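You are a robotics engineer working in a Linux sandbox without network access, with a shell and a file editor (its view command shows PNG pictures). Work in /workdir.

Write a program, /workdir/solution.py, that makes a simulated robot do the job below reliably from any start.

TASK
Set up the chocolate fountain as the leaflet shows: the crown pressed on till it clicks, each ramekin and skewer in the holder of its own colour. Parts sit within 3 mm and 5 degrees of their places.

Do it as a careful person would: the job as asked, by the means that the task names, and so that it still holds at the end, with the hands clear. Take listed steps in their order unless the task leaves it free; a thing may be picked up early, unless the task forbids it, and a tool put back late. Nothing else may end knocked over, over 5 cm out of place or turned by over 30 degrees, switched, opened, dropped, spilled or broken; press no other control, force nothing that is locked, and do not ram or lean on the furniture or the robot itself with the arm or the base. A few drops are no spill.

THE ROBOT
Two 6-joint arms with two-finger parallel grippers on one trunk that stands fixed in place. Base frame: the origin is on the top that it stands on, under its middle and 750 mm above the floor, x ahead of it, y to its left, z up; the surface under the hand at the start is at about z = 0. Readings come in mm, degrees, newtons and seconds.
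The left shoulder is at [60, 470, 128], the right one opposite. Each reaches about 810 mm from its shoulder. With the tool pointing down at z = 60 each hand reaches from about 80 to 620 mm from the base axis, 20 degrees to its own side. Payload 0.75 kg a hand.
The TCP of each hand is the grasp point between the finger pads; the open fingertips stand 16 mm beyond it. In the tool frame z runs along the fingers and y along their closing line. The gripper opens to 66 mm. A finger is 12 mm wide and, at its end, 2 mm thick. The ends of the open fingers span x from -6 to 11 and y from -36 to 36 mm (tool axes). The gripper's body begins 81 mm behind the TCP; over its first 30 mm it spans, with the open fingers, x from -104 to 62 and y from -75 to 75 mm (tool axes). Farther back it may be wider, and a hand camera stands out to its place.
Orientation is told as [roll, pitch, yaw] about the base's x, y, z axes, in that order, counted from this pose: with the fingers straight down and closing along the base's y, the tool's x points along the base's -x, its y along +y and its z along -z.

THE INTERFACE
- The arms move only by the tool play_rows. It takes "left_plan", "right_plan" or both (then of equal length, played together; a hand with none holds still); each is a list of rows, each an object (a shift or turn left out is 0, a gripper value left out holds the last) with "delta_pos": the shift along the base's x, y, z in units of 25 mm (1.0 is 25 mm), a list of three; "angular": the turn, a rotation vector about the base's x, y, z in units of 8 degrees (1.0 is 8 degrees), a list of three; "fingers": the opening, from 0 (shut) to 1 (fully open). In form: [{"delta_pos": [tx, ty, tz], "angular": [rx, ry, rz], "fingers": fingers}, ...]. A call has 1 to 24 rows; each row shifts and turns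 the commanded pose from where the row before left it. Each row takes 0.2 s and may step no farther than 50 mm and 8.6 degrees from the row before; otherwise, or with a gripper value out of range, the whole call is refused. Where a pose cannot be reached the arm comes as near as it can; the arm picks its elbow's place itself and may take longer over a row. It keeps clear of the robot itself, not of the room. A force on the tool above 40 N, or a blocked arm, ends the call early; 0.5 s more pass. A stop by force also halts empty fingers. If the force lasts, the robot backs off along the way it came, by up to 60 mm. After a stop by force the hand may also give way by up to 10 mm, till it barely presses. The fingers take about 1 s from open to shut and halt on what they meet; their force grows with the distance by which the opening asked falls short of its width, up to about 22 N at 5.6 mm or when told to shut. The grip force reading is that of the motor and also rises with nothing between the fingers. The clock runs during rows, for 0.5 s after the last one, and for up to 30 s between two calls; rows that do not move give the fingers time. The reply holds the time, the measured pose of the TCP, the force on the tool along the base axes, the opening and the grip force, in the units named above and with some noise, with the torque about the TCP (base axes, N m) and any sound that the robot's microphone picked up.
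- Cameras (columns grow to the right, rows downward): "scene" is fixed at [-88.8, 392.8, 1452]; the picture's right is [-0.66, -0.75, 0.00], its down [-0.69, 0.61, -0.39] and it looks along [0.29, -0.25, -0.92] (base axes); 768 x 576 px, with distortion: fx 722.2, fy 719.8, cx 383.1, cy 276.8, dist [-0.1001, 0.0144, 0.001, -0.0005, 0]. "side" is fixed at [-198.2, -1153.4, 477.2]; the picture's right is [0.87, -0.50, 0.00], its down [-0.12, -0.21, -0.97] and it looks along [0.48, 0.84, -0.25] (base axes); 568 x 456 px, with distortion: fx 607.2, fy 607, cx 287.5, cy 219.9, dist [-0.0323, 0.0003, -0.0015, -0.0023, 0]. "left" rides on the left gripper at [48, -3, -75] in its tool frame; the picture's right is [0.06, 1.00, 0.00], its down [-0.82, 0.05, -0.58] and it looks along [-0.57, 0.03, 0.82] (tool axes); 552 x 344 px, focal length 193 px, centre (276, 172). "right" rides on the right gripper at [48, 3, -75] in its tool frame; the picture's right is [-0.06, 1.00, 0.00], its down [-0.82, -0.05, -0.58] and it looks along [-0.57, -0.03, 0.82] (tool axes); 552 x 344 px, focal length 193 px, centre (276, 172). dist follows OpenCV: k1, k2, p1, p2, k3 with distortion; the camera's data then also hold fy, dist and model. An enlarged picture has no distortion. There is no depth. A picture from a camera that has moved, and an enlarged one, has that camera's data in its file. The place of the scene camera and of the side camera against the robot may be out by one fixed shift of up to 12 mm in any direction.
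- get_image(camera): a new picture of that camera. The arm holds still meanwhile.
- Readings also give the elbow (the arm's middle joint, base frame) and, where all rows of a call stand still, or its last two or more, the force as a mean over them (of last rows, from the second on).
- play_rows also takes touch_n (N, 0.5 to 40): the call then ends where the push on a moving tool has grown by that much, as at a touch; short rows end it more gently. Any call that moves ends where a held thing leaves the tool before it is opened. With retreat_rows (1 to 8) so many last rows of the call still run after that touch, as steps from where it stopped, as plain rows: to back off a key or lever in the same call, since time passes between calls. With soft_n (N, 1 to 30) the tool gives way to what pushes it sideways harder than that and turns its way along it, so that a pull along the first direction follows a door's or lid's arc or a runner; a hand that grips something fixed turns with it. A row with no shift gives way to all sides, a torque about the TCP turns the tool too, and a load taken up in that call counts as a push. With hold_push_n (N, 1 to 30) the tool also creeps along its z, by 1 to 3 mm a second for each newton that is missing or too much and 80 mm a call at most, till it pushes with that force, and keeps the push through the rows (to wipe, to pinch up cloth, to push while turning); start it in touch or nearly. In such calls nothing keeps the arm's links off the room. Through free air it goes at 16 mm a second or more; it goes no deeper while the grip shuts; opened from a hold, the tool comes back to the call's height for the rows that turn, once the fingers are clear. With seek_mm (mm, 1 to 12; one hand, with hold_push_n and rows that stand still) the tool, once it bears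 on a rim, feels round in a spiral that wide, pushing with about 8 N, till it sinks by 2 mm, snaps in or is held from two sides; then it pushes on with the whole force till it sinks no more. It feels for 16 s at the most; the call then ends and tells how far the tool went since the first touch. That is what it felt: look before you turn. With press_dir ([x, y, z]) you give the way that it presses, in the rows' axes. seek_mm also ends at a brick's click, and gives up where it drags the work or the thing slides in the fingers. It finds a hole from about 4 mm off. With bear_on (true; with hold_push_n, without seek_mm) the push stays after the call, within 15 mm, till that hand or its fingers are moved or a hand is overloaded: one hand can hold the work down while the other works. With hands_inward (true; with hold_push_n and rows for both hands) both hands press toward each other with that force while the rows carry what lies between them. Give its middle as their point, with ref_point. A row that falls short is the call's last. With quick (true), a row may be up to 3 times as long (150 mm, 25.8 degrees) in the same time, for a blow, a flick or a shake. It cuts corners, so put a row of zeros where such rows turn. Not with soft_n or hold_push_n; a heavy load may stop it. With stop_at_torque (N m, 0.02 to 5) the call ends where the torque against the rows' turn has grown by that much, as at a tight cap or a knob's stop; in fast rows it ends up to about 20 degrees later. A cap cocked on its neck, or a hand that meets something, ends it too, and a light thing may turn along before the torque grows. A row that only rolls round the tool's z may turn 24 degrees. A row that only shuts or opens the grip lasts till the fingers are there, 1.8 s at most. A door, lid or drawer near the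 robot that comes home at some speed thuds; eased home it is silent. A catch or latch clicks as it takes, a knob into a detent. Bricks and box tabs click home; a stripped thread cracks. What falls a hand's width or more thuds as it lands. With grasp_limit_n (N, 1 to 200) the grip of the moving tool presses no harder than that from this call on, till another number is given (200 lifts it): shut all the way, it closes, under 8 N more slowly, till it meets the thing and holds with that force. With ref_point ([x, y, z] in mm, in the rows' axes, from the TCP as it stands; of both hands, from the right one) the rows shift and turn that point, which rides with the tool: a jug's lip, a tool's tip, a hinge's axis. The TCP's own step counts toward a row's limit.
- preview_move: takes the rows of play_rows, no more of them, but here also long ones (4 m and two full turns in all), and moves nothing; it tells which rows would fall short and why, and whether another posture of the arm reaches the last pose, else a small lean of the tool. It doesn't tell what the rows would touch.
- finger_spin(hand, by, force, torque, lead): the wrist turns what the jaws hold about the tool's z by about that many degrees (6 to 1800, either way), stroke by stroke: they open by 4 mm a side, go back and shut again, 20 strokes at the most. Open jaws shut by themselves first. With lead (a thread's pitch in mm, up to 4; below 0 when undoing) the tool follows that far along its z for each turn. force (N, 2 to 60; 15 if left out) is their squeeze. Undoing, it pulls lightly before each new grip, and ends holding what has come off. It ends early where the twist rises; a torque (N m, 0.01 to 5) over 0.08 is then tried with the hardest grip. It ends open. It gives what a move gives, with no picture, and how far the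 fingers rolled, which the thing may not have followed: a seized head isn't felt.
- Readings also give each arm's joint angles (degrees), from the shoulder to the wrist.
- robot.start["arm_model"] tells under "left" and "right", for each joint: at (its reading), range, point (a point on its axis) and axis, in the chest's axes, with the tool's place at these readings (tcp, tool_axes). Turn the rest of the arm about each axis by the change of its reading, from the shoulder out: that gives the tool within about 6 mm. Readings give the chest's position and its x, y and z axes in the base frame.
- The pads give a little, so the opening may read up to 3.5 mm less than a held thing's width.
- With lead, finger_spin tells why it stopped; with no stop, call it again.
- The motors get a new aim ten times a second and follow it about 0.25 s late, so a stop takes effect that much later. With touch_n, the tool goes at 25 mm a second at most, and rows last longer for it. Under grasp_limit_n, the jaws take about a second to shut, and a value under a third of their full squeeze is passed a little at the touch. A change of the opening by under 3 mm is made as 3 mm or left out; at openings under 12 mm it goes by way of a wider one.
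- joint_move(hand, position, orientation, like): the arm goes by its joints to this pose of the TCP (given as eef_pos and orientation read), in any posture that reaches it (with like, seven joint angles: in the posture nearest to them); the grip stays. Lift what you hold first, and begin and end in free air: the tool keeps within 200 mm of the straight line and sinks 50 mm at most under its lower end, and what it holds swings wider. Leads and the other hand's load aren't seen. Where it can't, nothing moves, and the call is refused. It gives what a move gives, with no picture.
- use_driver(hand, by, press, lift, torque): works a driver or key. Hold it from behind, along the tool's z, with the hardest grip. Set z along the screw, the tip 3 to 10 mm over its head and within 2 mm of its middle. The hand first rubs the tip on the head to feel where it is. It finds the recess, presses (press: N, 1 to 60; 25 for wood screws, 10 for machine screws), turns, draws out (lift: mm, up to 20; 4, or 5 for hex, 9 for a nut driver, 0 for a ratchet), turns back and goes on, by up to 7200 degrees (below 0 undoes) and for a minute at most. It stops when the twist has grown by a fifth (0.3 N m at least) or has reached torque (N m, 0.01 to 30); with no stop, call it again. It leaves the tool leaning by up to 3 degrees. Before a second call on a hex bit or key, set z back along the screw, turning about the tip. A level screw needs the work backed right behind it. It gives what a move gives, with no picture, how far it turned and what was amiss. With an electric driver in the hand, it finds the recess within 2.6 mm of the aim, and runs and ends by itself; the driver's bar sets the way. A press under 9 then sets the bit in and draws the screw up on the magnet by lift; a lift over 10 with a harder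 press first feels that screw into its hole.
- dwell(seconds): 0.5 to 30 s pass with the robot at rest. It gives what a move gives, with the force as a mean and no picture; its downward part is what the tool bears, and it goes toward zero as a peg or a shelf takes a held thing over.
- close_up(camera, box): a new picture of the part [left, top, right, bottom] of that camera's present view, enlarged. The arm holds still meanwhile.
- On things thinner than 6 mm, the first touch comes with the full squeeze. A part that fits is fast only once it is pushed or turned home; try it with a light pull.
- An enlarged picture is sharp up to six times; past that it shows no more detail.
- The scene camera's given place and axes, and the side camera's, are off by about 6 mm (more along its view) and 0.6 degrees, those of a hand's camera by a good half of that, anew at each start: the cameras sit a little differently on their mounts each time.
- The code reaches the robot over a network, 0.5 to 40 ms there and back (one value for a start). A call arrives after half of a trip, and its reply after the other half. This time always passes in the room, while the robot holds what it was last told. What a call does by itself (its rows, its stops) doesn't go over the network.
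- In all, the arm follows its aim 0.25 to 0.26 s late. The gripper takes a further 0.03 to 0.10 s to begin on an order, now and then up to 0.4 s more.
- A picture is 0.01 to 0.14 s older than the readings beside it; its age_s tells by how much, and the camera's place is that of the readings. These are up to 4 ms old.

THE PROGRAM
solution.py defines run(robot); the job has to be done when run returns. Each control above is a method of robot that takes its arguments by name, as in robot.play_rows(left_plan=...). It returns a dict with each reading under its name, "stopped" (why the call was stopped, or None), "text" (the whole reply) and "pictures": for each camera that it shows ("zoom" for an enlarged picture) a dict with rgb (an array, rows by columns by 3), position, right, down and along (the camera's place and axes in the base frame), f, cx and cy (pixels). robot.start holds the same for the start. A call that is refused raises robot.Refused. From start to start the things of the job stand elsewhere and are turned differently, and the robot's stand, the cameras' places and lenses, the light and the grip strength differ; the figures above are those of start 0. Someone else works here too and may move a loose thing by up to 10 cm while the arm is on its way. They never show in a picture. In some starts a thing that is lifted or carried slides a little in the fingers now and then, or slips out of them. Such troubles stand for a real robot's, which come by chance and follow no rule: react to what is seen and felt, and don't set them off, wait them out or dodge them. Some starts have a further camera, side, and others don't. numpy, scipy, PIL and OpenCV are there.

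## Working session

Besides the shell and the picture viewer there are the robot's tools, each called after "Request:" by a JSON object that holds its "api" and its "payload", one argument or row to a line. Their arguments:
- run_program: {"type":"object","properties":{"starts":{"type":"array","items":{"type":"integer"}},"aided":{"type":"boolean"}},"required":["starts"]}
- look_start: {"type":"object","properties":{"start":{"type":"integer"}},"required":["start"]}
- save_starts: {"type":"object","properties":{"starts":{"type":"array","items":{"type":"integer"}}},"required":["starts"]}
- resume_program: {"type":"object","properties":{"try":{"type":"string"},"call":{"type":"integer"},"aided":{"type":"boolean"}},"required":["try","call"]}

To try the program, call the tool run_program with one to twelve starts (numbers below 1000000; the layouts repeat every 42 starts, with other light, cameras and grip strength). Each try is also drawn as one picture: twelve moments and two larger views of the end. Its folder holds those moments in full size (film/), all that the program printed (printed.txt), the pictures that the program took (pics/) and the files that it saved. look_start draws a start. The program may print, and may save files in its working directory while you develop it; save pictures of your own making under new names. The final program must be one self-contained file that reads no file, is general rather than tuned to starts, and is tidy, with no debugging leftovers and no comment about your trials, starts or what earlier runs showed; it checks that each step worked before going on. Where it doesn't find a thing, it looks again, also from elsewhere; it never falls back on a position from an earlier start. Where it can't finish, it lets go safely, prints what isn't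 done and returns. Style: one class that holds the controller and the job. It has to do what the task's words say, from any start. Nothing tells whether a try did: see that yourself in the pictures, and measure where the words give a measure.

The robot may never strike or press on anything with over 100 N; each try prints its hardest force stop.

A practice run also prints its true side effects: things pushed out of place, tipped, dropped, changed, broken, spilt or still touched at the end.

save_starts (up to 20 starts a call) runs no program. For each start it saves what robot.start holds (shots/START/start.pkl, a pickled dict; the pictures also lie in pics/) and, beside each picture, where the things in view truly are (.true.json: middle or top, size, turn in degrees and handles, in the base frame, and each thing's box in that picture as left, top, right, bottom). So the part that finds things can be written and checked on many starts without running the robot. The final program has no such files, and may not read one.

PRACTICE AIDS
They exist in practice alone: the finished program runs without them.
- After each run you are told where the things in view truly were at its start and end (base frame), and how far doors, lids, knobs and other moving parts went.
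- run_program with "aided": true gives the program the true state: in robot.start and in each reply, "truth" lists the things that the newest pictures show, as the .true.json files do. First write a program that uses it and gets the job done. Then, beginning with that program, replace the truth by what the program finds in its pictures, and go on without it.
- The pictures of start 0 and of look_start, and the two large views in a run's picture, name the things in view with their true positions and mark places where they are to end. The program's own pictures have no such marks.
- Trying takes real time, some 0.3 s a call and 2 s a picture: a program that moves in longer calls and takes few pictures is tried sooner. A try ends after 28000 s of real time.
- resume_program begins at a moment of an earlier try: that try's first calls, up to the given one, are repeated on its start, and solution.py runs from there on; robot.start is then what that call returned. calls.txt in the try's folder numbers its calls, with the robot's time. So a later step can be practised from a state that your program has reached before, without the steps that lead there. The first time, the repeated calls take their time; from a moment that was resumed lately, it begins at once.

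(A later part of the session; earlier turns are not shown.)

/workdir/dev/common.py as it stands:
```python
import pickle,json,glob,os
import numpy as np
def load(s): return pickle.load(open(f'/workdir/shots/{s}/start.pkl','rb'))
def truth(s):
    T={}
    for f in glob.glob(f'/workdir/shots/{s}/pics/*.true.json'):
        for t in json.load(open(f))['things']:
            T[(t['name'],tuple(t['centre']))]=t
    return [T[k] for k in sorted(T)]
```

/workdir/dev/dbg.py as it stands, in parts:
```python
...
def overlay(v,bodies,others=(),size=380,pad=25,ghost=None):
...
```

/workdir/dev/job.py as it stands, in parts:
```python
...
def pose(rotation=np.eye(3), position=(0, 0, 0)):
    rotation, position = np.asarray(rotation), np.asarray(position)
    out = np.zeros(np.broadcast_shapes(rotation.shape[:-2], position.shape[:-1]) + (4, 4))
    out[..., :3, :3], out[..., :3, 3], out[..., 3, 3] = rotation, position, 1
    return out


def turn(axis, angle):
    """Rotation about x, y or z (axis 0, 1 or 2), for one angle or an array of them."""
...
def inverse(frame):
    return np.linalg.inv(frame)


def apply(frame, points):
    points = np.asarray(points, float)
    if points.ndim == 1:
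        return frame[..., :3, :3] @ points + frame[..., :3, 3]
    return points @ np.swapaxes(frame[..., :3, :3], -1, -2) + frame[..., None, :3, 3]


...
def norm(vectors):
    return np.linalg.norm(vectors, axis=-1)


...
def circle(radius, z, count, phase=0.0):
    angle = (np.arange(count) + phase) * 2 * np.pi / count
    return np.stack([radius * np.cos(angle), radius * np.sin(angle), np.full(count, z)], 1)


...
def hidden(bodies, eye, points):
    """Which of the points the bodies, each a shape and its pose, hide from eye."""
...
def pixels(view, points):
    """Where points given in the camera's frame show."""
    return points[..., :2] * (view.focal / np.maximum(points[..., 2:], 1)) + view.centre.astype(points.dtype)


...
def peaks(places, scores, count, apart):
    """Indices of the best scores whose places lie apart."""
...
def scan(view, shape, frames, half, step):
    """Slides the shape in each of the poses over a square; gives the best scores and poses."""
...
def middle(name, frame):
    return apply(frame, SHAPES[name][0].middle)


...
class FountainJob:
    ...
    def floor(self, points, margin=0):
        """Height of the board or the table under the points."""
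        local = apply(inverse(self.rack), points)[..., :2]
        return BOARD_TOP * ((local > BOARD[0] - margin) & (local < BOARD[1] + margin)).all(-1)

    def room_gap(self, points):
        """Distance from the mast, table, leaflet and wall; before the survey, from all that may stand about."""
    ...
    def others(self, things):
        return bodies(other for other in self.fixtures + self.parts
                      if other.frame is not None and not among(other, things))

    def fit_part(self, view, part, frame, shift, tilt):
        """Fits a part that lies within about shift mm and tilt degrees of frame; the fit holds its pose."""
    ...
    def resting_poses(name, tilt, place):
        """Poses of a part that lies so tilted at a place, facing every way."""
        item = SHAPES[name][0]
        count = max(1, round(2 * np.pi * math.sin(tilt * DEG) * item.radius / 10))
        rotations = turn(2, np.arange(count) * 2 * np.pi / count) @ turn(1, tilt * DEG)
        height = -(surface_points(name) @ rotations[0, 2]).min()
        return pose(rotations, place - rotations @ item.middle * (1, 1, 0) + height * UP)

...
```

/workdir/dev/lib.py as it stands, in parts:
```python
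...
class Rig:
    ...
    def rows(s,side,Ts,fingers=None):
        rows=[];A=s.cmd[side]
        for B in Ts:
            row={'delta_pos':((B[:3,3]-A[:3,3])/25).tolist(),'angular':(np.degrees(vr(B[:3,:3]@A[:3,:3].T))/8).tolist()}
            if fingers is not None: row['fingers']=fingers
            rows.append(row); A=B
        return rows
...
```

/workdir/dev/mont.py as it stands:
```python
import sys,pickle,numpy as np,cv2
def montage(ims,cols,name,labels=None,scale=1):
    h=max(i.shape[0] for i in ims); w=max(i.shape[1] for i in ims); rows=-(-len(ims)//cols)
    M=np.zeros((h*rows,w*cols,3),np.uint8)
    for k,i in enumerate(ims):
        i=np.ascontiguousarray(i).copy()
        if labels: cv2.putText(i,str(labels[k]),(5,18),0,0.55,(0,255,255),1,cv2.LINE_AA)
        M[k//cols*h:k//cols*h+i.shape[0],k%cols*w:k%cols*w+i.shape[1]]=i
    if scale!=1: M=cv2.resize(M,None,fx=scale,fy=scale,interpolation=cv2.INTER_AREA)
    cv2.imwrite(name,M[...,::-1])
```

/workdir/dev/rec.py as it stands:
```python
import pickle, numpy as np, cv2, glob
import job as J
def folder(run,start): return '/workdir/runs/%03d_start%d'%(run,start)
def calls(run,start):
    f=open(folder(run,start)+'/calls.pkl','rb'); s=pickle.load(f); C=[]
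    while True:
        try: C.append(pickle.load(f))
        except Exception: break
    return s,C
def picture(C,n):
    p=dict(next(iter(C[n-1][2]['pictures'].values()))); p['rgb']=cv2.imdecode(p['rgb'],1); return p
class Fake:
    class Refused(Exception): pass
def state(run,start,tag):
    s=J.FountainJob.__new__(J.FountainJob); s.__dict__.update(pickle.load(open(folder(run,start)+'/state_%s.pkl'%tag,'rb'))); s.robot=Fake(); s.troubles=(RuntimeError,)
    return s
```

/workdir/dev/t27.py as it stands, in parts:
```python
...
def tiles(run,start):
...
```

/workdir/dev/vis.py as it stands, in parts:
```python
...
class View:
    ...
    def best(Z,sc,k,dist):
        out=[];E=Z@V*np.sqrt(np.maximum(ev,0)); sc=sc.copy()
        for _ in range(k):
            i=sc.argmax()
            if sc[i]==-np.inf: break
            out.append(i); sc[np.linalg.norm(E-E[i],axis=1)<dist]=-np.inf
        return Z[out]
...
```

View /workdir/dev/m.png

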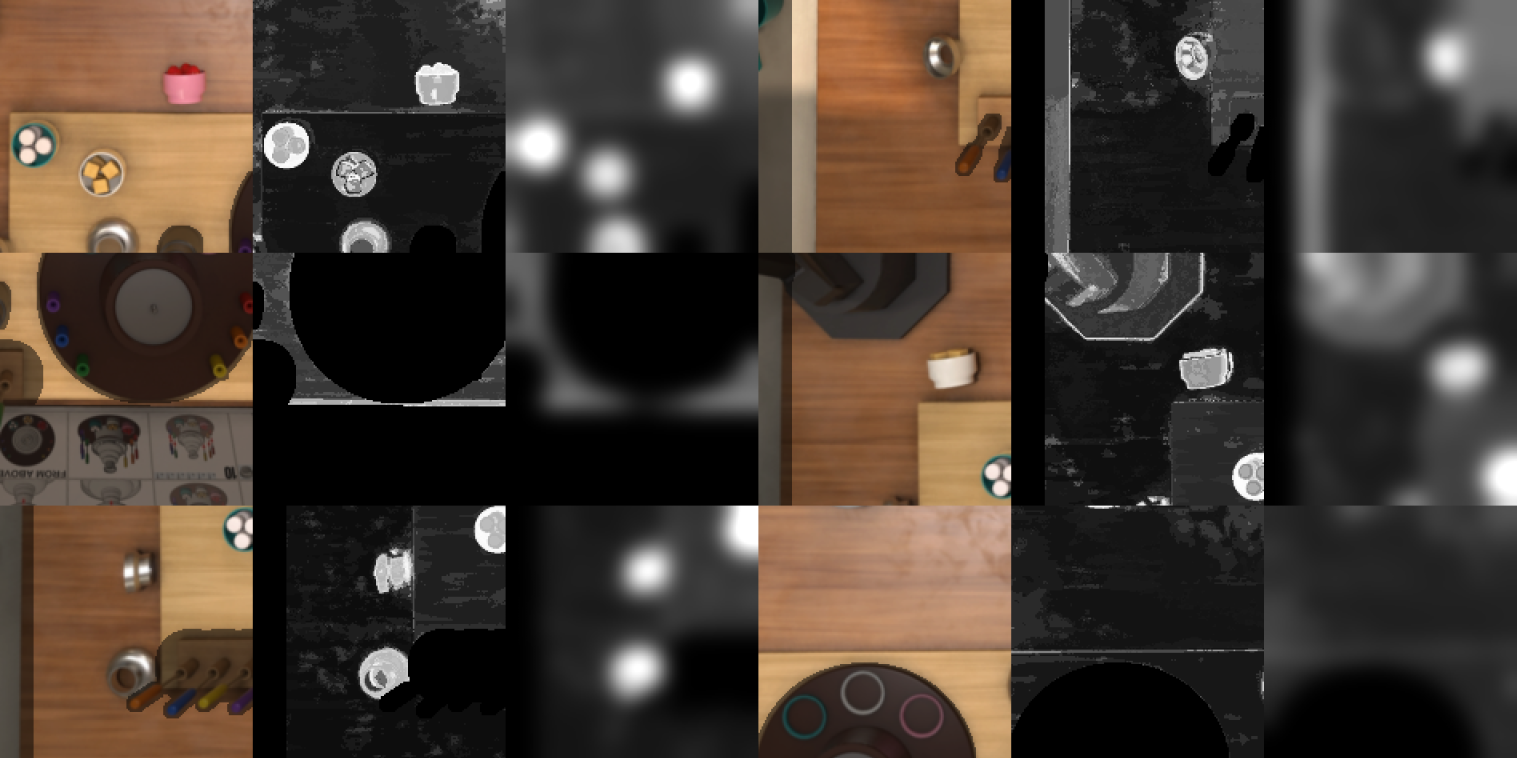

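```bash
cd /workdir/dev; cat > t29.py <<'E'
from t27 import *
import json,sys
from mont import montage
from scipy.ndimage import gaussian_filter
UP=J.UP
def oddities(s,tiles):
    ticks=np.arange(-J.CELL-30,J.CELL+31,2.0); square=np.stack(np.broadcast_arrays(ticks[:,None],ticks,15),-1)
    counts,maps=np.zeros((48,)*3),[]
    for place,view in tiles:
        grid=place+square; points=grid.reshape(-1,3)
        where=J.pixels(view,J.apply(J.inverse(view.frame),grid)).astype(np.float32)
        logs=np.log(cv2.remap(cv2.GaussianBlur(view.rgb,(0,0),1.5),where,None,cv2.INTER_LINEAR)+12.0)
        cells=np.clip(logs@[[20,0,4/3],[-20,14,4/3],[0,-14,4/3]]+(24,24,0),0,47).astype(int).T
        covered=J.hidden(s.others([]),view.frame[:3,3],points)|(s.room_gap(points)<8)
        for sh in J.SHOULDERS.values(): covered|=J.norm(points-sh)<165
        covered=covered.reshape(grid.shape[:2])|(cv2.remap(view.mask,where,None,cv2.INTER_NEAREST,borderValue=1)>0)
        free=cv2.dilate(covered.astype(np.uint8),np.ones((5,5)))==0
        np.add.at(counts,tuple(cells[:,free.T]),1/free.size/len(tiles)); maps.append((grid,cells,free,view))
    counts=gaussian_filter(counts,0.8); found=[]
    for grid,cells,free,view in maps:
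        odd=cv2.GaussianBlur(free/(1+counts[tuple(cells)].T/0.0008),(0,0),6)
        top=(odd==cv2.dilate(odd,np.ones((15,15))))&(odd>0.05); top[:12]=top[-12:]=top[:,:12]=top[:,-12:]=False
        found+=[(odd[i,j],grid[i,j],view) for i,j in zip(*np.nonzero(top))]
    return [found[k] for k in J.peaks(np.array([f[1] for f in found]),np.array([f[0] for f in found]),14,25)]
def identify(s,name,view,spot,tilts,count=8):
    part=J.Record(kind=name,frame=None,refuted=[]); shape=J.SHAPES[name]
    place=spot*(1,1,0)+UP*s.floor(spot)
    hits=[h for t in tilts for h in J.scan(view,shape,s.resting_poses(name,t,place),10+0.5*shape[0].radius,3)]
    keys=np.array([np.r_[J.middle(name,F),40*F[:3,2]] for _,F in hits])
    fits=[s.fit_part(view,part,hits[k][1],(3,3,5),6) for k in J.peaks(keys,np.array([h[0] for h in hits]),count,13)]
    return fits
if __name__=='__main__':
  for run,start in [(17,13),(17,27),(17,9),(17,5),(17,3),(15,8),(15,40),(15,0)][int(sys.argv[1]):int(sys.argv[2])]:
    s,T=tiles(run,start); print('==',start)
    truth=json.load(open('/workdir/shots/%d/pics/000_scene.true.json'%start))['things']
    for p in s.parts:
        if p.kind in('ramekin','crown','small tier'): p.frame=None
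    t=time.time(); odd=oddities(s,T); print('%.1fs'%(time.time()-t),[round(float(o[0]),2) for o in odd])
    for st,spot,view in odd[:6]:
        near=[(t['name'][:10],t['tilt']) for t in truth if J.norm((t['centre']-spot)[:2])<30]
        line='%.2f %s %s'%(st,spot[:2],near); t=time.time()
        for name in('ramekin','crown','small tier'):
            fits=identify(s,name,view,spot,(0,22,45,68,90) if name!='small tier' else (0,15)); k=int(np.argmax([f.score for f in fits])); f=fits[k]
            line+=' | %s %.2f #%d t%.0f'%(name[:3],f.score,k,np.degrees(np.arccos(f.frame[2,2])))
        print(line,'%.1fs'%(time.time()-t))
E
export OPENBLAS_NUM_THREADS=1; python t29.py 0 4 > o1.txt 2>&1 & python t29.py 4 8 > o2.txt 2>&1; wait; cat o1.txt o2.txt
```

```text
== 13
0.5s [0.83, 0.69, 0.54, 0.53, 0.48, 0.46, 0.43, 0.42, 0.41, 0.39, 0.39, 0.37, 0.36, 0.36]
0.83 [ 155. -127.] [('strawberry', 90)] | ram 0.40 #5 t98 | cro 0.41 #0 t90 | sma 0.26 #2 t16 0.9s
0.69 [ 235. -309.] [('marshmallo', 0)] | ram 0.93 #1 t0 | cro 0.52 #1 t19 | sma 0.46 #3 t11 0.9s
0.54 [ 373. -373.] [] | ram 0.54 #2 t29 | cro 0.74 #3 t25 | sma 0.39 #5 t16 1.0s
0.53 [ 269. -231.] [('sponge ram', 0)] | ram 0.96 #0 t1 | cro 0.59 #0 t20 | sma 0.41 #2 t12 0.8s
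0.48 [ 345. -211.] [('small tier', 0)] | ram 0.44 #7 t18 | cro 0.39 #0 t23 | sma 0.87 #0 t0 0.9s
0.46 [235.  25.] [] | ram 0.65 #2 t14 | cro 0.52 #4 t75 | sma 0.33 #4 t4 0.9s
== 27
0.5s [0.86, 0.68, 0.6, 0.56, 0.52, 0.45, 0.4, 0.38, 0.36, 0.36, 0.32, 0.31, 0.3, 0.26]
0.86 [ 317. -187.] [('strawberry', 0)] | ram 0.97 #0 t0 | cro 0.69 #2 t23 | sma 0.52 #0 t9 0.8s
0.68 [ 331. -279.] [('marshmallo', 0)] | ram 0.92 #0 t1 | cro 0.62 #3 t13 | sma 0.46 #0 t18 0.7s
0.60 [ 503. -427.] [('small tier', 0)] | ram 0.51 #0 t39 | cro 0.50 #3 t64 | sma 0.86 #0 t0 0.9s
0.56 [ 197. -353.] [('sponge ram', 90)] | ram 0.76 #0 t93 | cro 0.52 #1 t63 | sma 0.30 #1 t12 0.9s
0.52 [ 381. -413.] [] | ram 0.42 #6 t54 | cro 0.68 #4 t64 | sma 0.34 #0 t12 0.9s
0.45 [447. 253.] [('fountain b', 0)] | ram 0.76 #0 t5 | cro 0.51 #0 t20 | sma 0.44 #0 t19 0.7s
== 9
0.5s [0.88, 0.6, 0.53, 0.52, 0.43, 0.41, 0.41, 0.4, 0.36, 0.35, 0.34, 0.33, 0.33, 0.33]
0.88 [ 221. -127.] [('strawberry', 0)] | ram 0.94 #0 t0 | cro 0.56 #2 t1 | sma 0.45 #3 t20 1.0s
0.60 [ 229. -337.] [('marshmallo', 0)] | ram 0.93 #0 t0 | cro 0.54 #0 t19 | sma 0.43 #1 t17 0.9s
0.53 [ 305. -373.] [] | ram 0.59 #0 t24 | cro 0.82 #3 t19 | sma 0.41 #1 t16 0.8s
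0.52 [ 101. -177.] [('sponge ram', 69)] | ram 0.75 #0 t70 | cro 0.46 #7 t69 | sma 0.30 #1 t22 0.8s
0.43 [ 447. -379.] [('small tier', 0)] | ram 0.57 #1 t23 | cro 0.49 #4 t20 | sma 0.93 #0 t0 0.9s
0.41 [183.  27.] [] | ram 0.62 #6 t21 | cro 0.64 #5 t93 | sma 0.32 #0 t9 1.0s
== 5
0.5s [0.87, 0.85, 0.64, 0.47, 0.43, 0.42, 0.41, 0.4, 0.34, 0.33, 0.33, 0.33, 0.31, 0.31]
0.87 [ 161. -257.] [('marshmallo', 90)] | ram 0.66 #0 t91 | cro 0.32 #2 t91 | sma 0.31 #0 t20 0.9s
0.85 [ 301. -391.] [('strawberry', 90)] | ram 0.64 #7 t91 | cro 0.45 #0 t87 | sma 0.32 #2 t17 0.9s
0.64 [ 181. -347.] [('sponge ram', 22)] | ram 0.95 #1 t22 | cro 0.52 #3 t4 | sma 0.43 #2 t11 0.8s
0.47 [ 477. -381.] [('small tier', 0)] | ram 0.51 #1 t2 | cro 0.54 #3 t88 | sma 0.78 #1 t1 0.9s
0.43 [ 389. -367.] [] | ram 0.55 #1 t33 | cro 0.67 #2 t30 | sma 0.38 #1 t17 0.9s
0.42 [251.  73.] [] | ram 0.88 #0 t3 | cro 0.54 #0 t6 | sma 0.30 #5 t14 0.9s
== 3
0.5s [0.85, 0.76, 0.74, 0.56, 0.52, 0.52, 0.51, 0.5, 0.5, 0.46, 0.43, 0.42, 0.39, 0.37]
0.85 [ 349. -233.] [('strawberry', 0)] | ram 0.94 #0 t0 | cro 0.60 #3 t23 | sma 0.44 #3 t2 0.9s
0.76 [419. 607.] [] | ram 0.62 #0 t70 | cro 0.69 #0 t70 | sma 0.32 #0 t17 0.8s
0.74 [ 261. -247.] [('marshmallo', 0)] | ram 0.89 #0 t0 | cro 0.57 #1 t25 | sma 0.46 #2 t12 0.8s
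0.56 [ 477. -499.] [] | ram 0.59 #2 t37 | cro 0.71 #0 t2 | sma 0.39 #0 t16 0.8s
0.52 [329. 585.] [] | ram 0.40 #0 t70 | cro 0.56 #0 t74 | sma 0.24 #0 t15 0.9s
0.52 [479. 577.] [] | ram 0.56 #0 t70 | cro 0.65 #3 t72 | sma 0.27 #0 t22 0.7s
== 8
0.5s [0.87, 0.61, 0.55, 0.47, 0.4, 0.39, 0.38, 0.38, 0.36, 0.35, 0.35, 0.34, 0.32, 0.31]
0.87 [ 269. -127.] [('strawberry', 0)] | ram 0.95 #0 t5 | cro 0.62 #2 t9 | sma 0.44 #0 t2 0.7s
0.61 [ 199. -339.] [('marshmallo', 0)] | ram 0.93 #0 t1 | cro 0.57 #4 t35 | sma 0.41 #3 t16 0.6s
0.55 [ 215. -201.] [('sponge ram', 0)] | ram 0.95 #1 t1 | cro 0.57 #3 t16 | sma 0.45 #3 t20 0.5s
0.47 [ 355. -215.] [('small tier', 0)] | ram 0.50 #5 t5 | cro 0.44 #1 t3 | sma 0.85 #0 t0 0.6s
0.40 [329. -21.] [] | ram 0.36 #0 t87 | cro 0.31 #1 t83 | sma 0.23 #3 t11 0.8s
0.39 [453. 113.] [] | ram 0.51 #0 t97 | cro 0.47 #2 t79 | sma 0.23 #5 t14 0.8s
== 40
0.5s [0.87, 0.72, 0.62, 0.46, 0.44, 0.44, 0.43, 0.42, 0.42, 0.4, 0.36, 0.36, 0.35, 0.34]
0.87 [ 247. -119.] [('strawberry', 0)] | ram 0.93 #0 t1 | cro 0.61 #3 t18 | sma 0.42 #0 t15 0.7s
0.72 [ 273. -291.] [('marshmallo', 0)] | ram 0.92 #0 t0 | cro 0.54 #6 t4 | sma 0.41 #4 t18 0.8s
0.62 [ 251. -219.] [('sponge ram', 0)] | ram 0.95 #0 t1 | cro 0.59 #2 t1 | sma 0.43 #2 t15 0.6s
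0.46 [ 315. -401.] [] | ram 0.61 #2 t7 | cro 0.79 #0 t3 | sma 0.47 #1 t2 0.8s
0.44 [273.  -1.] [] | ram 0.53 #2 t94 | cro 0.47 #1 t94 | sma 0.22 #3 t4 0.8s
0.44 [225. 107.] [] | ram 0.56 #2 t93 | cro 0.50 #0 t92 | sma 0.30 #0 t4 0.7s
== 0
0.5s [0.86, 0.62, 0.57, 0.47, 0.47, 0.44, 0.42, 0.37, 0.29, 0.26, 0.26, 0.26, 0.25, 0.24]
0.86 [ 319. -131.] [('strawberry', 0)] | ram 0.95 #0 t0 | cro 0.67 #1 t22 | sma 0.50 #2 t14 0.8s
0.62 [ 307. -291.] [('marshmallo', 0)] | ram 0.77 #0 t1 | cro 0.48 #4 t24 | sma 0.42 #0 t12 0.8s
0.57 [ 217. -289.] [('sponge ram', 22)] | ram 0.93 #0 t22 | cro 0.60 #2 t36 | sma 0.43 #3 t10 0.7s
0.47 [ 513. -379.] [] | ram 0.63 #0 t3 | cro 0.71 #5 t2 | sma 0.43 #4 t6 1.0s
0.47 [489. 311.] [] | ram 0.47 #1 t92 | cro 0.53 #5 t67 | sma 0.37 #3 t19 0.9s
0.44 [277. 119.] [] | ram 0.57 #0 t73 | cro 0.52 #0 t72 | sma 0.34 #7 t16 0.8s
```

```bash
cd /workdir/dev; cat > t30.py <<'E'
from t29 import *
ims=[]
for run,start in [(17,13),(17,27),(17,3),(15,8)]:
    s,T=tiles(run,start)
    X,Y=np.meshgrid(np.arange(620,50,-2.),np.arange(660,-600,-2.),indexing='ij'); G=np.stack([X,Y,0*X+12],-1); M=np.zeros(X.shape+(3,),np.uint8); best=np.full(X.shape,1e9)
    for place,v in T:
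        w=J.pixels(v,J.apply(J.inverse(v.frame),G)).astype(np.float32); im=cv2.remap(cv2.GaussianBlur(v.rgb,(0,0),1),w,None,cv2.INTER_LINEAR); d=abs(G-place).max(-1); m=(d<best)&(im.sum(-1)>0); M[m]=im[m]; best[m]=d[m]
    for p in s.parts:
        if p.kind in('crown',): p.frame=None
    for st,spot,v in oddities(s,T):
        c=(int((660-spot[1])/2),int((620-spot[0])/2)); cv2.circle(M,c,3,(0,255,0),-1); cv2.putText(M,'%d'%(st*100),c,0,.4,(0,255,255))
    print(start,s.rack[:2,3],np.degrees(np.arctan2(s.rack[1,0],s.rack[0,0])))
    ims.append(M)
montage(ims,2,'m.png',scale=1.25)
s,T=tiles(17,13); v=T[1][1]; fits=identify(s,'ramekin',v,np.array([155.,-127,27]),(0,22,45,68,90))
F=J.pose(J.turn(1,-np.pi/2),(175,-126,27)); part=J.Record(kind='ramekin',frame=None); f=s.fit_part(v,part,F,3,5); fits=[f]+fits[:6]
montage([dbg.overlay(v,[(J.SHAPES['ramekin'],f.frame)],size=380) for f in fits]+[cv2.resize(np.dstack([v.ridge*255]*3).astype(np.uint8)[310:430,195:315],(380,380))],4,'a.png',labels=['%.2f'%f.score for f in fits]+[''])
print(v.noise)
E
python t30.py
```

```text
13 [ 455.72 -207.21] -0.4252723292628777
27 [ 500.57 -259.92] 0.7744903062080208
3 [ 511.61 -302.94] 0.18580659521162327
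8 [ 456.19 -203.27] 0.22965894499006637
0.026596423238515854
```

View /workdir/dev/m.png

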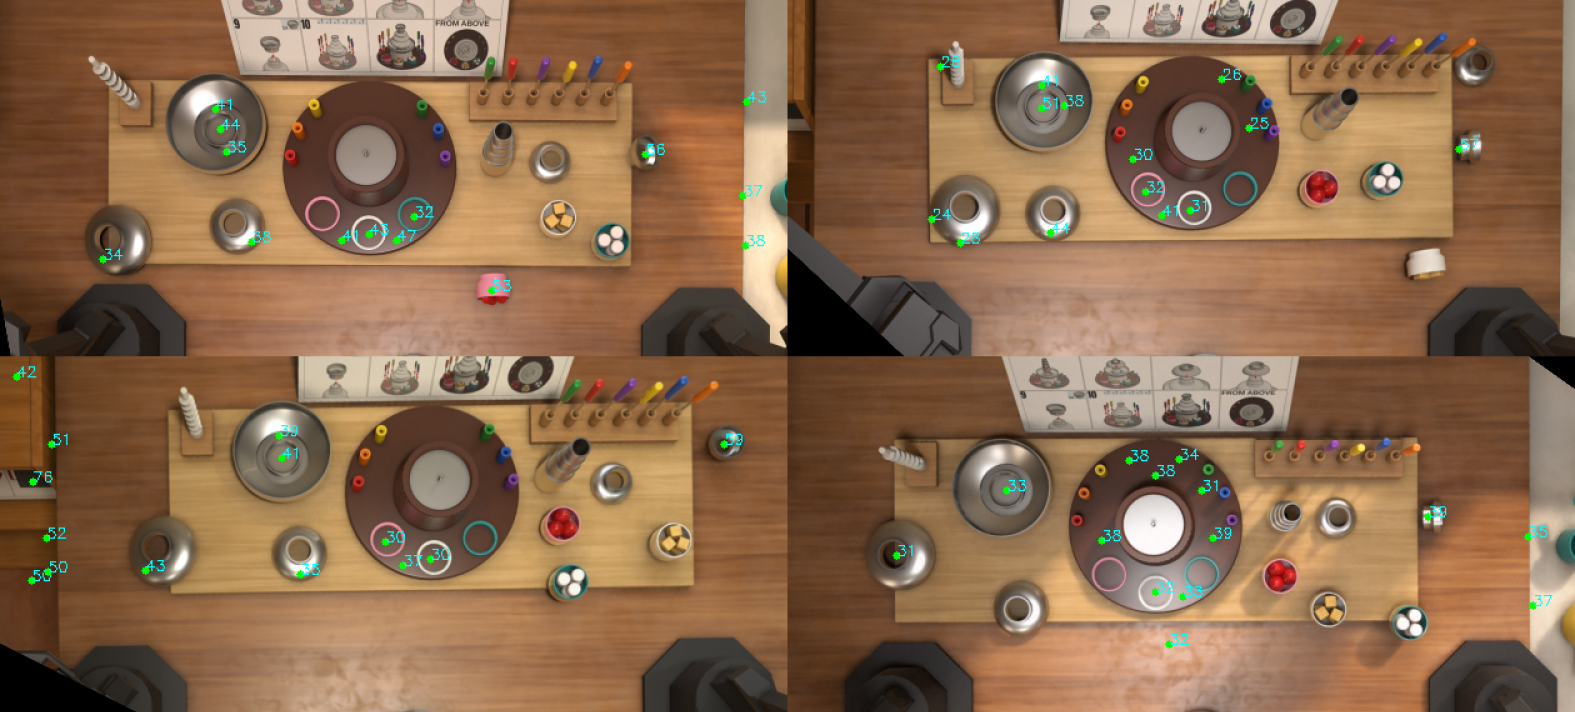

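View /workdir/dev/a.png

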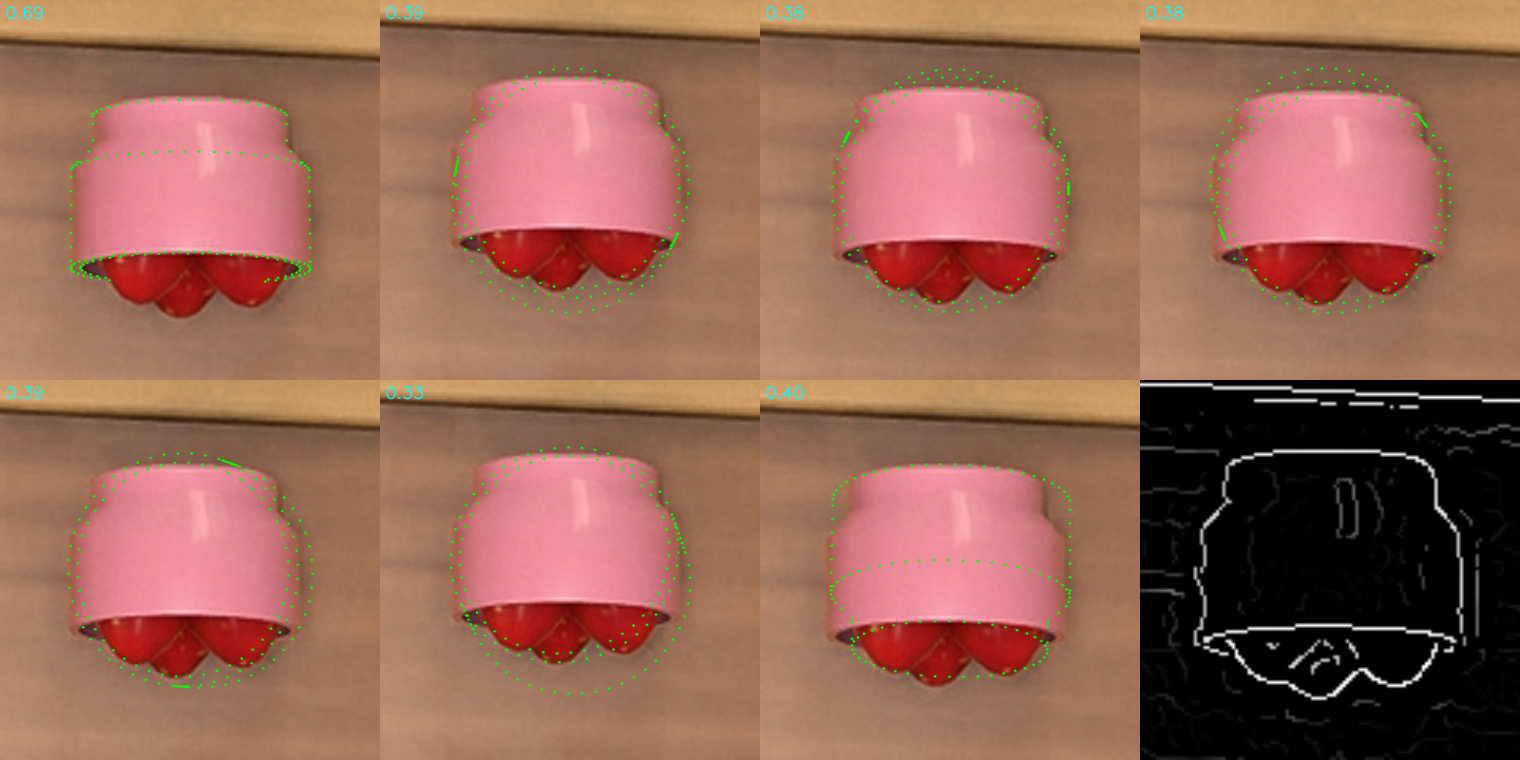

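```bash
cd /workdir/dev; python - <<'E'
import glob,cv2,numpy as np
from mont import montage
fs=[f for s in (3,4,5,9) for f in sorted(glob.glob('/workdir/runs/017_start%d/fits/tip*.png'%s))]
print(len(fs)); montage([cv2.imread(f)[...,::-1] for f in fs[:75]],25,'m.png')
from rec import *
for run,st in ((17,3),(17,4),(17,5),(17,9),(17,13),(17,27)):
    s,C=calls(run,st); out=[]
    for i,(n,k,r) in enumerate(C[:-1]):
        if n=='play_rows':
            side=list(k)[0][:-5]; rows=k[side+'_plan']
            if len(rows)==1 and rows[0].get('fingers')==0 and 'delta_pos' not in rows[0] and C[i+1][0]=='play_rows' and side+'_plan' in C[i+1][1]:
                r2=C[i+1][2]; w=r[side+'_opening']
                if 5<w<13: out.append('%s%.1f:%.1f'%(side[0],w,r2[side+'_eef_pos'][2]-r[side+'_eef_pos'][2]))
    print(st,' '.join(out))
E
```

```text
78
3 l7.3:33.1 r10.5:40.6 r8.0:40.4 r8.0:42.6 r8.0:44.3 r10.8:42.2 r10.8:39.7 l10.8:42.9 l10.8:42.6 r10.8:41.0 r8.8:40.1
4 l7.6:33.9 r10.8:41.9 r10.2:41.2 r10.6:40.4 r10.6:40.9 r10.6:42.6 r10.4:41.7
5 l7.6:33.0 r10.7:39.5 r10.3:39.7 r10.7:39.9 r10.5:41.5 r10.7:41.3 r10.7:39.7
9 l7.5:32.4 r10.8:41.1 l9.6:41.3 l9.6:39.6 l9.3:41.7 r10.5:41.4 r10.5:38.7 r10.8:39.9 r10.5:41.8 l8.1:35.0
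13 
27 l7.5:32.6
```

View /workdir/dev/m.png

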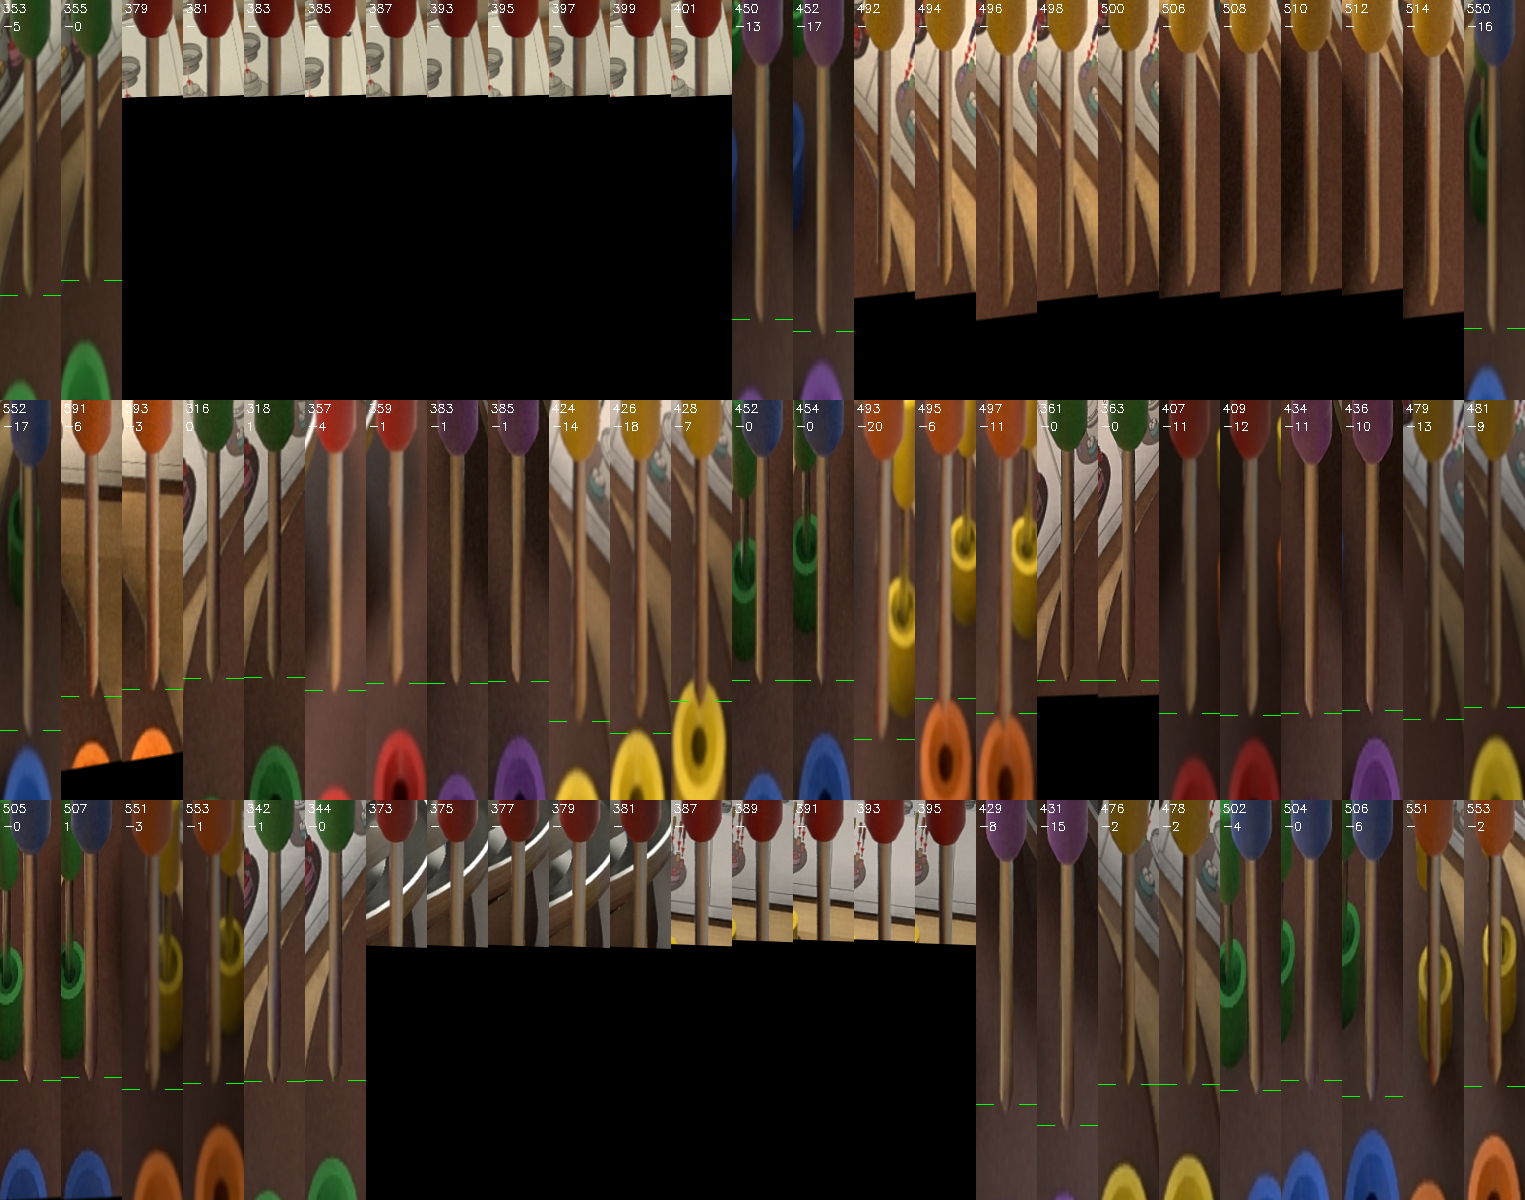

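```bash
cd /workdir/dev; awk '/INSTALL ramekin/{f=1} /INSTALL basin/{f=0} f' ../runs/017_start27/log.txt | cut -c1-150 | head -70; cat t16.py
```

```text
  69 INSTALL ramekin [ 312.7 -180.8   11.9] t0.7 142s
  69   plan ('right', 25, 1.4) 0.4s
  70   travel right [ 42.  -5. 125.  18.  38. -40.] err [-0.4 -1.8 -2.3]
  71    fit look_at right ramekin 0.89 n218 [ 311.8 -179.8   12.3] t0.2 moved [-0.8  0.8  0.4] 0.7deg
  72    fit review scene ramekin 0.00 n7 [ 325.5 -280.4   12.5] t0.5 moved [0. 0. 0.] 0.0deg
  76   settle 2 [ 0.1 -0.1 -0.1]
  77   grip 0 -> 52.7
  79    fit look_at right ramekin 0.74 n126 [ 311.8 -181.3   40.6] t0.3 moved [0.7 0.5 0.3] 0.2deg
  80   travel right [ 72.  50.  41. -22.  77.  64.] err [-0.6  0.4 -0.9]
  81    fit look_at right ramekin 0.79 n86 [312.4  88.1  51.2] t0.2 moved [-0.1 -0.   0. ] 0.1deg
  81    locate align plate score 0.73 n 383 [ 0.6 -0.1  0.6] [-0.02  0.18  0.02] sd [0.14 0.1  0.22]
  83   push to 12 h 7.2 off [-0.7 -1.7] F [-6.9, -23.5, -2.6]
  85    fit look_at right ramekin 0.78 n76 [312.6  86.5  32. ] t0.2 moved [-0.   0.   0.1] 0.1deg
  85    locate align plate score 0.71 n 373 [-0.2  0.1 -0.2] [-0.05  0.15 -0.01] sd [0.14 0.12 0.22]
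  86   settle 1 [ 0.4  0.4 -1.3]
  87   push to -2 h 1.1 off [0.8 1.1] F [2.0, 15.8, 11.8]
  88   push to -3 h 1.0 off [1.  1.1] F [-2.6, -10.6, 4.1]
  92    locate align plate score 0.74 n 470 [ 0.2 -0.1  0.1] [ 0.    0.09 -0.01] sd [0.13 0.09 0.2 ]
  92    fit look_at right ramekin 0.84 n137 [313.7  88.4  24.9] t0.1 moved [-0.2 -0.4 -0.1] 0.5deg
  92 DONE ramekin [0.5 0.7 0.9] t0.1
  92 INSTALL ramekin [ 325.5 -280.4   12.5] t0.5 171s
  92   plan ('right', 15, 0.2) 0.1s
  93   travel right [ 35. -11. 129.   1.  47.  -6.] err [2.5 1.3 5.2]
  94    fit look_at right ramekin 0.90 n197 [ 324.7 -280.5   12.1] t0.1 moved [-0.7 -0.2 -0.4] 0.5deg
  98   settle 1 [ 0.1 -0.2 -0.1]
  99   grip 0 -> 52.4
 101    fit look_at right ramekin 0.71 n139 [ 326.1 -281.6   39.7] t0.3 moved [0.9 0.  0. ] 0.2deg
 102   travel right [58. 20. 92.  1. 54. -3.] err [-0.5 -0.9 -3.1]
 103    fit look_at right ramekin 0.71 n120 [314.3 -59.7  48.6] t0.1 moved [-0.  -0.   0.1] 0.0deg
 103    locate align plate score 0.71 n 374 [ 0.2 -0.  -0.2] [-0.08  0.07  0.08] sd [0.11 0.1  0.16]
 105   push to 12 h 12.3 off [-0.2  1.3] F [0.9, 2.4, 5.1]
 106    fit look_at right ramekin 0.71 n104 [314.4 -57.4  36.1] t0.3 moved [0. 0. 0.] 0.1deg
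 106    locate align plate score 0.70 n 389 [-0.2  0.2 -0.1] [0.   0.05 0.07] sd [0.12 0.11 0.16]
 108   settle 2 [-0.3  0.3  1.9]
 109   push to -2 h 0.9 off [0.  1.1] F [0.8, 2.0, 8.9]
 110   push to -3 h 0.8 off [0.2 1.3] F [0.5, 2.0, 9.9]
 114    locate align plate score 0.71 n 437 [ 0.  -0.2  0.4] [-0.08  0.2   0.06] sd [0.1  0.1  0.15]
 114    fit look_at right ramekin 0.87 n148 [315.2 -57.4  24.6] t0.2 moved [ 0.5 -0.7  0.2] 0.2deg
 114 DONE ramekin [0.7 0.7 0.6] t0.2
 114 INSTALL ramekin [ 215.5 -350.    27.2] t90.5 199s
 114   plan ('right', 80, 9.1) 0.5s
 116   travel right [  68.  -19.  144.  -20.   69. -111.] err [0.2 2.9 3.2]
 117    fit look_at right ramekin 0.66 n187 [ 214.2 -349.    27. ] t91.3 moved [-1.3  0.9 -0.6] 0.9deg
 124 STOP short row 1 (row 1: the arm would meet the robot's body; short by 3.0 mm and 0.0 degrees)
 124 TROUBLE RuntimeError("the arm was stopped: it can't reach there") < install fetch close_in settle glide
 128   travel right [-50. -15.  85.   0. 100.   0.] err [-4.5 -4.8 -5.3]
 129    locate review_base plate score 0.86 n 600 [0.1 0.1 0. ] [ 0. -0. -0.] sd [0.08 0.07 0.1 ]
 132 INSTALL ramekin [ 214.2 -349.    27. ] t91.3 222s
 132   plan ('right', 80, 13.2) 0.7s
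 132   RELAY None None 19.3s
 134   travel right [  69.  -20.  144.  -21.   69. -109.] err [-1.9  4.7  0.2]
 135    fit look_at right ramekin 0.72 n147 [ 213.8 -349.2   26.5] t90.1 moved [-0.4 -0.  -0. ] 1.2deg
 140   settle 3 [ 0.4 -1.1  1.1]
 141   grip 0 -> 52.0
 143    fit look_at right ramekin 0.59 n128 [ 216.6 -346.9   57.2] t90.0 moved [ 0.  -0.   0.8] 0.5deg
 145   swing right [ 65.   8. 117.  33.  -9. -76.] [ 64.   9. 119.  35. -10. -79.]
 146   travel right [ 82.  31. 112.  64. -59. -34.] err [ 10.8 -15.3  -3.8]
 147    fit look_at right ramekin 0.57 n79 [296.6  -2.5  47.3] t4.5 moved [0.2 0.3 0.1] 0.1deg
 147    fit look_at right ramekin 0.57 n80 [296.5  -2.4  47.3] t4.5 moved [0.2 0.4 0.1] 0.0deg
 147    locate align plate score 0.57 n 367 [0.  0.8 0.3] [0.08 0.09 0.04] sd [0.15 0.16 0.05]
 149    fit look_at right ramekin 0.57 n79 [290.    5.6  32.1] t1.1 moved [-0.2  0.1 -0. ] 0.2deg
 149    fit look_at right ramekin 0.58 n79 [290.5   6.4  32.7] t1.7 moved [0.6 0.3 0.6] 1.7deg
 149    locate align plate score 0.55 n 177 [-0.3 -0.7  0.1] [ 0.05 -0.01 -0.08] sd [0.18 0.3  0.07]
 155   settle 6 [ 0.5 -0.6 -1.6]
 156   push to -2 h 0.7 off [-0.1 -0. ] F [-1.7, -10.4, 7.5]
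 157   push to -3 h 0.7 off [0.1 0.3] F [-2.6, -11.7, 9.5]
 161    locate align plate score 0.66 n 278 [0.2 0.5 0. ] [0.1  0.1  0.03] sd [0.27 0.25 0.09]
 161    fit look_at right ramekin 0.62 n49 [284.9  14.4  24.9] t0.1 moved [0.8 0.1 0.1] 0.5deg
 161 DONE ramekin [ 0.6 -0.   0.9] t0.1
"""offline planner test with the truth (upright parts only)"""
from common import *; from dbg import *; import job as J, time, sys
from job import *
def setup(st):
    s=load(st)
    class R: start=s; Refused=KeyError
    j=J.FountainJob(R); T=truth(st)
    for a in j.arms.values(): a.parked=True
    names={'auger':'auger','dipping skewer':'skewer','fountain basin':'basin','fountain tower':'tower'}
    b=[t for t in T if t['name']=='fountain base'][0]
    j.base=Record(kind='base',frame=pose(turn(2,(b['yaw']+90)*DEG),b['centre'][:2]+[12])); j.fixtures=[j.base]
    sk=np.array([t['centre'] for t in T if t['name']=='dipping skewer']).mean(0)
    j.rack=pose(position=(sk[0],sk[1],0)); j.fixtures.append(Record(kind='rack',frame=pose(position=(sk[0],sk[1],24))))
    for t in T:
        n=t['name']
        if n=='fountain base': continue
        k=names.get(n,'ramekin' if 'ramekin' in n else n)
        p=j.add_part(k); p.frame=pose(position=t['centre'][:2]+[t['foot_top_z'][0]]); p.centre=np.array(t['centre']); p.name=n; p.tilt=t['tilt']
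        if k=='auger': j.fixtures.append(Record(kind='stand',frame=p.frame))
        if k=='ramekin': p.holder={'str':0,'spo':1,'mar':2}[n[:3]]
    for p,h in zip(sorted([p for p in j.parts if p.kind=='skewer'],key=lambda p:-p.frame[1,3]),(3,0,5,2,4,1)): p.holder=h
    p=j.add_part('crown'); p.frame=pose(position=(sk[0]-18,sk[1]-190,0)); p.tilt=0; j.parts.sort(key=lambda p:ORDER.index(p.kind))
    return j

def pl(r): return '%s%d/%.1f'%(r.arm.side[0],r.lean,r.cost) if r.cost<np.inf else 'NONE'
def decide(j,part):
    d=KINDS[part.kind]; plan=j.plan(part,j.seat(part),d.rise); txt=pl(plan)
    if plan.cost>4 and part.kind=='skewer':
        q=j.plan(part,j.meeting(),0,grip=BY_THE_NECK); txt+=' H:'+pl(q); plan=q if q.cost<plan.cost else plan
    if plan.cost>10:
        q=j.plan_relay(part,plan.cost-3); txt+=' R:'+pl(q)+(' t%d'%np.degrees(np.arccos(q.spot[2,2])) if q.cost<np.inf else '')
    return txt
if __name__=='__main__':
  for st in map(int,sys.argv[1:]):
    j=setup(st); t=time.time(); out=[]
    for p in j.parts:
        if p.tilt>4: p.frame=pose(position=(*p.centre[:2],float(j.floor(p.centre))))
    for part in j.parts:
        out.append(part.kind[:3]+('(%d)'%part.tilt if part.tilt>4 else '')+' '+decide(j,part))
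        part.frame=j.seat(part); part.placed=True
    print(st,j.base.frame[:2,3],', '.join(out),'%.0fs'%(time.time()-t),flush=True)
```

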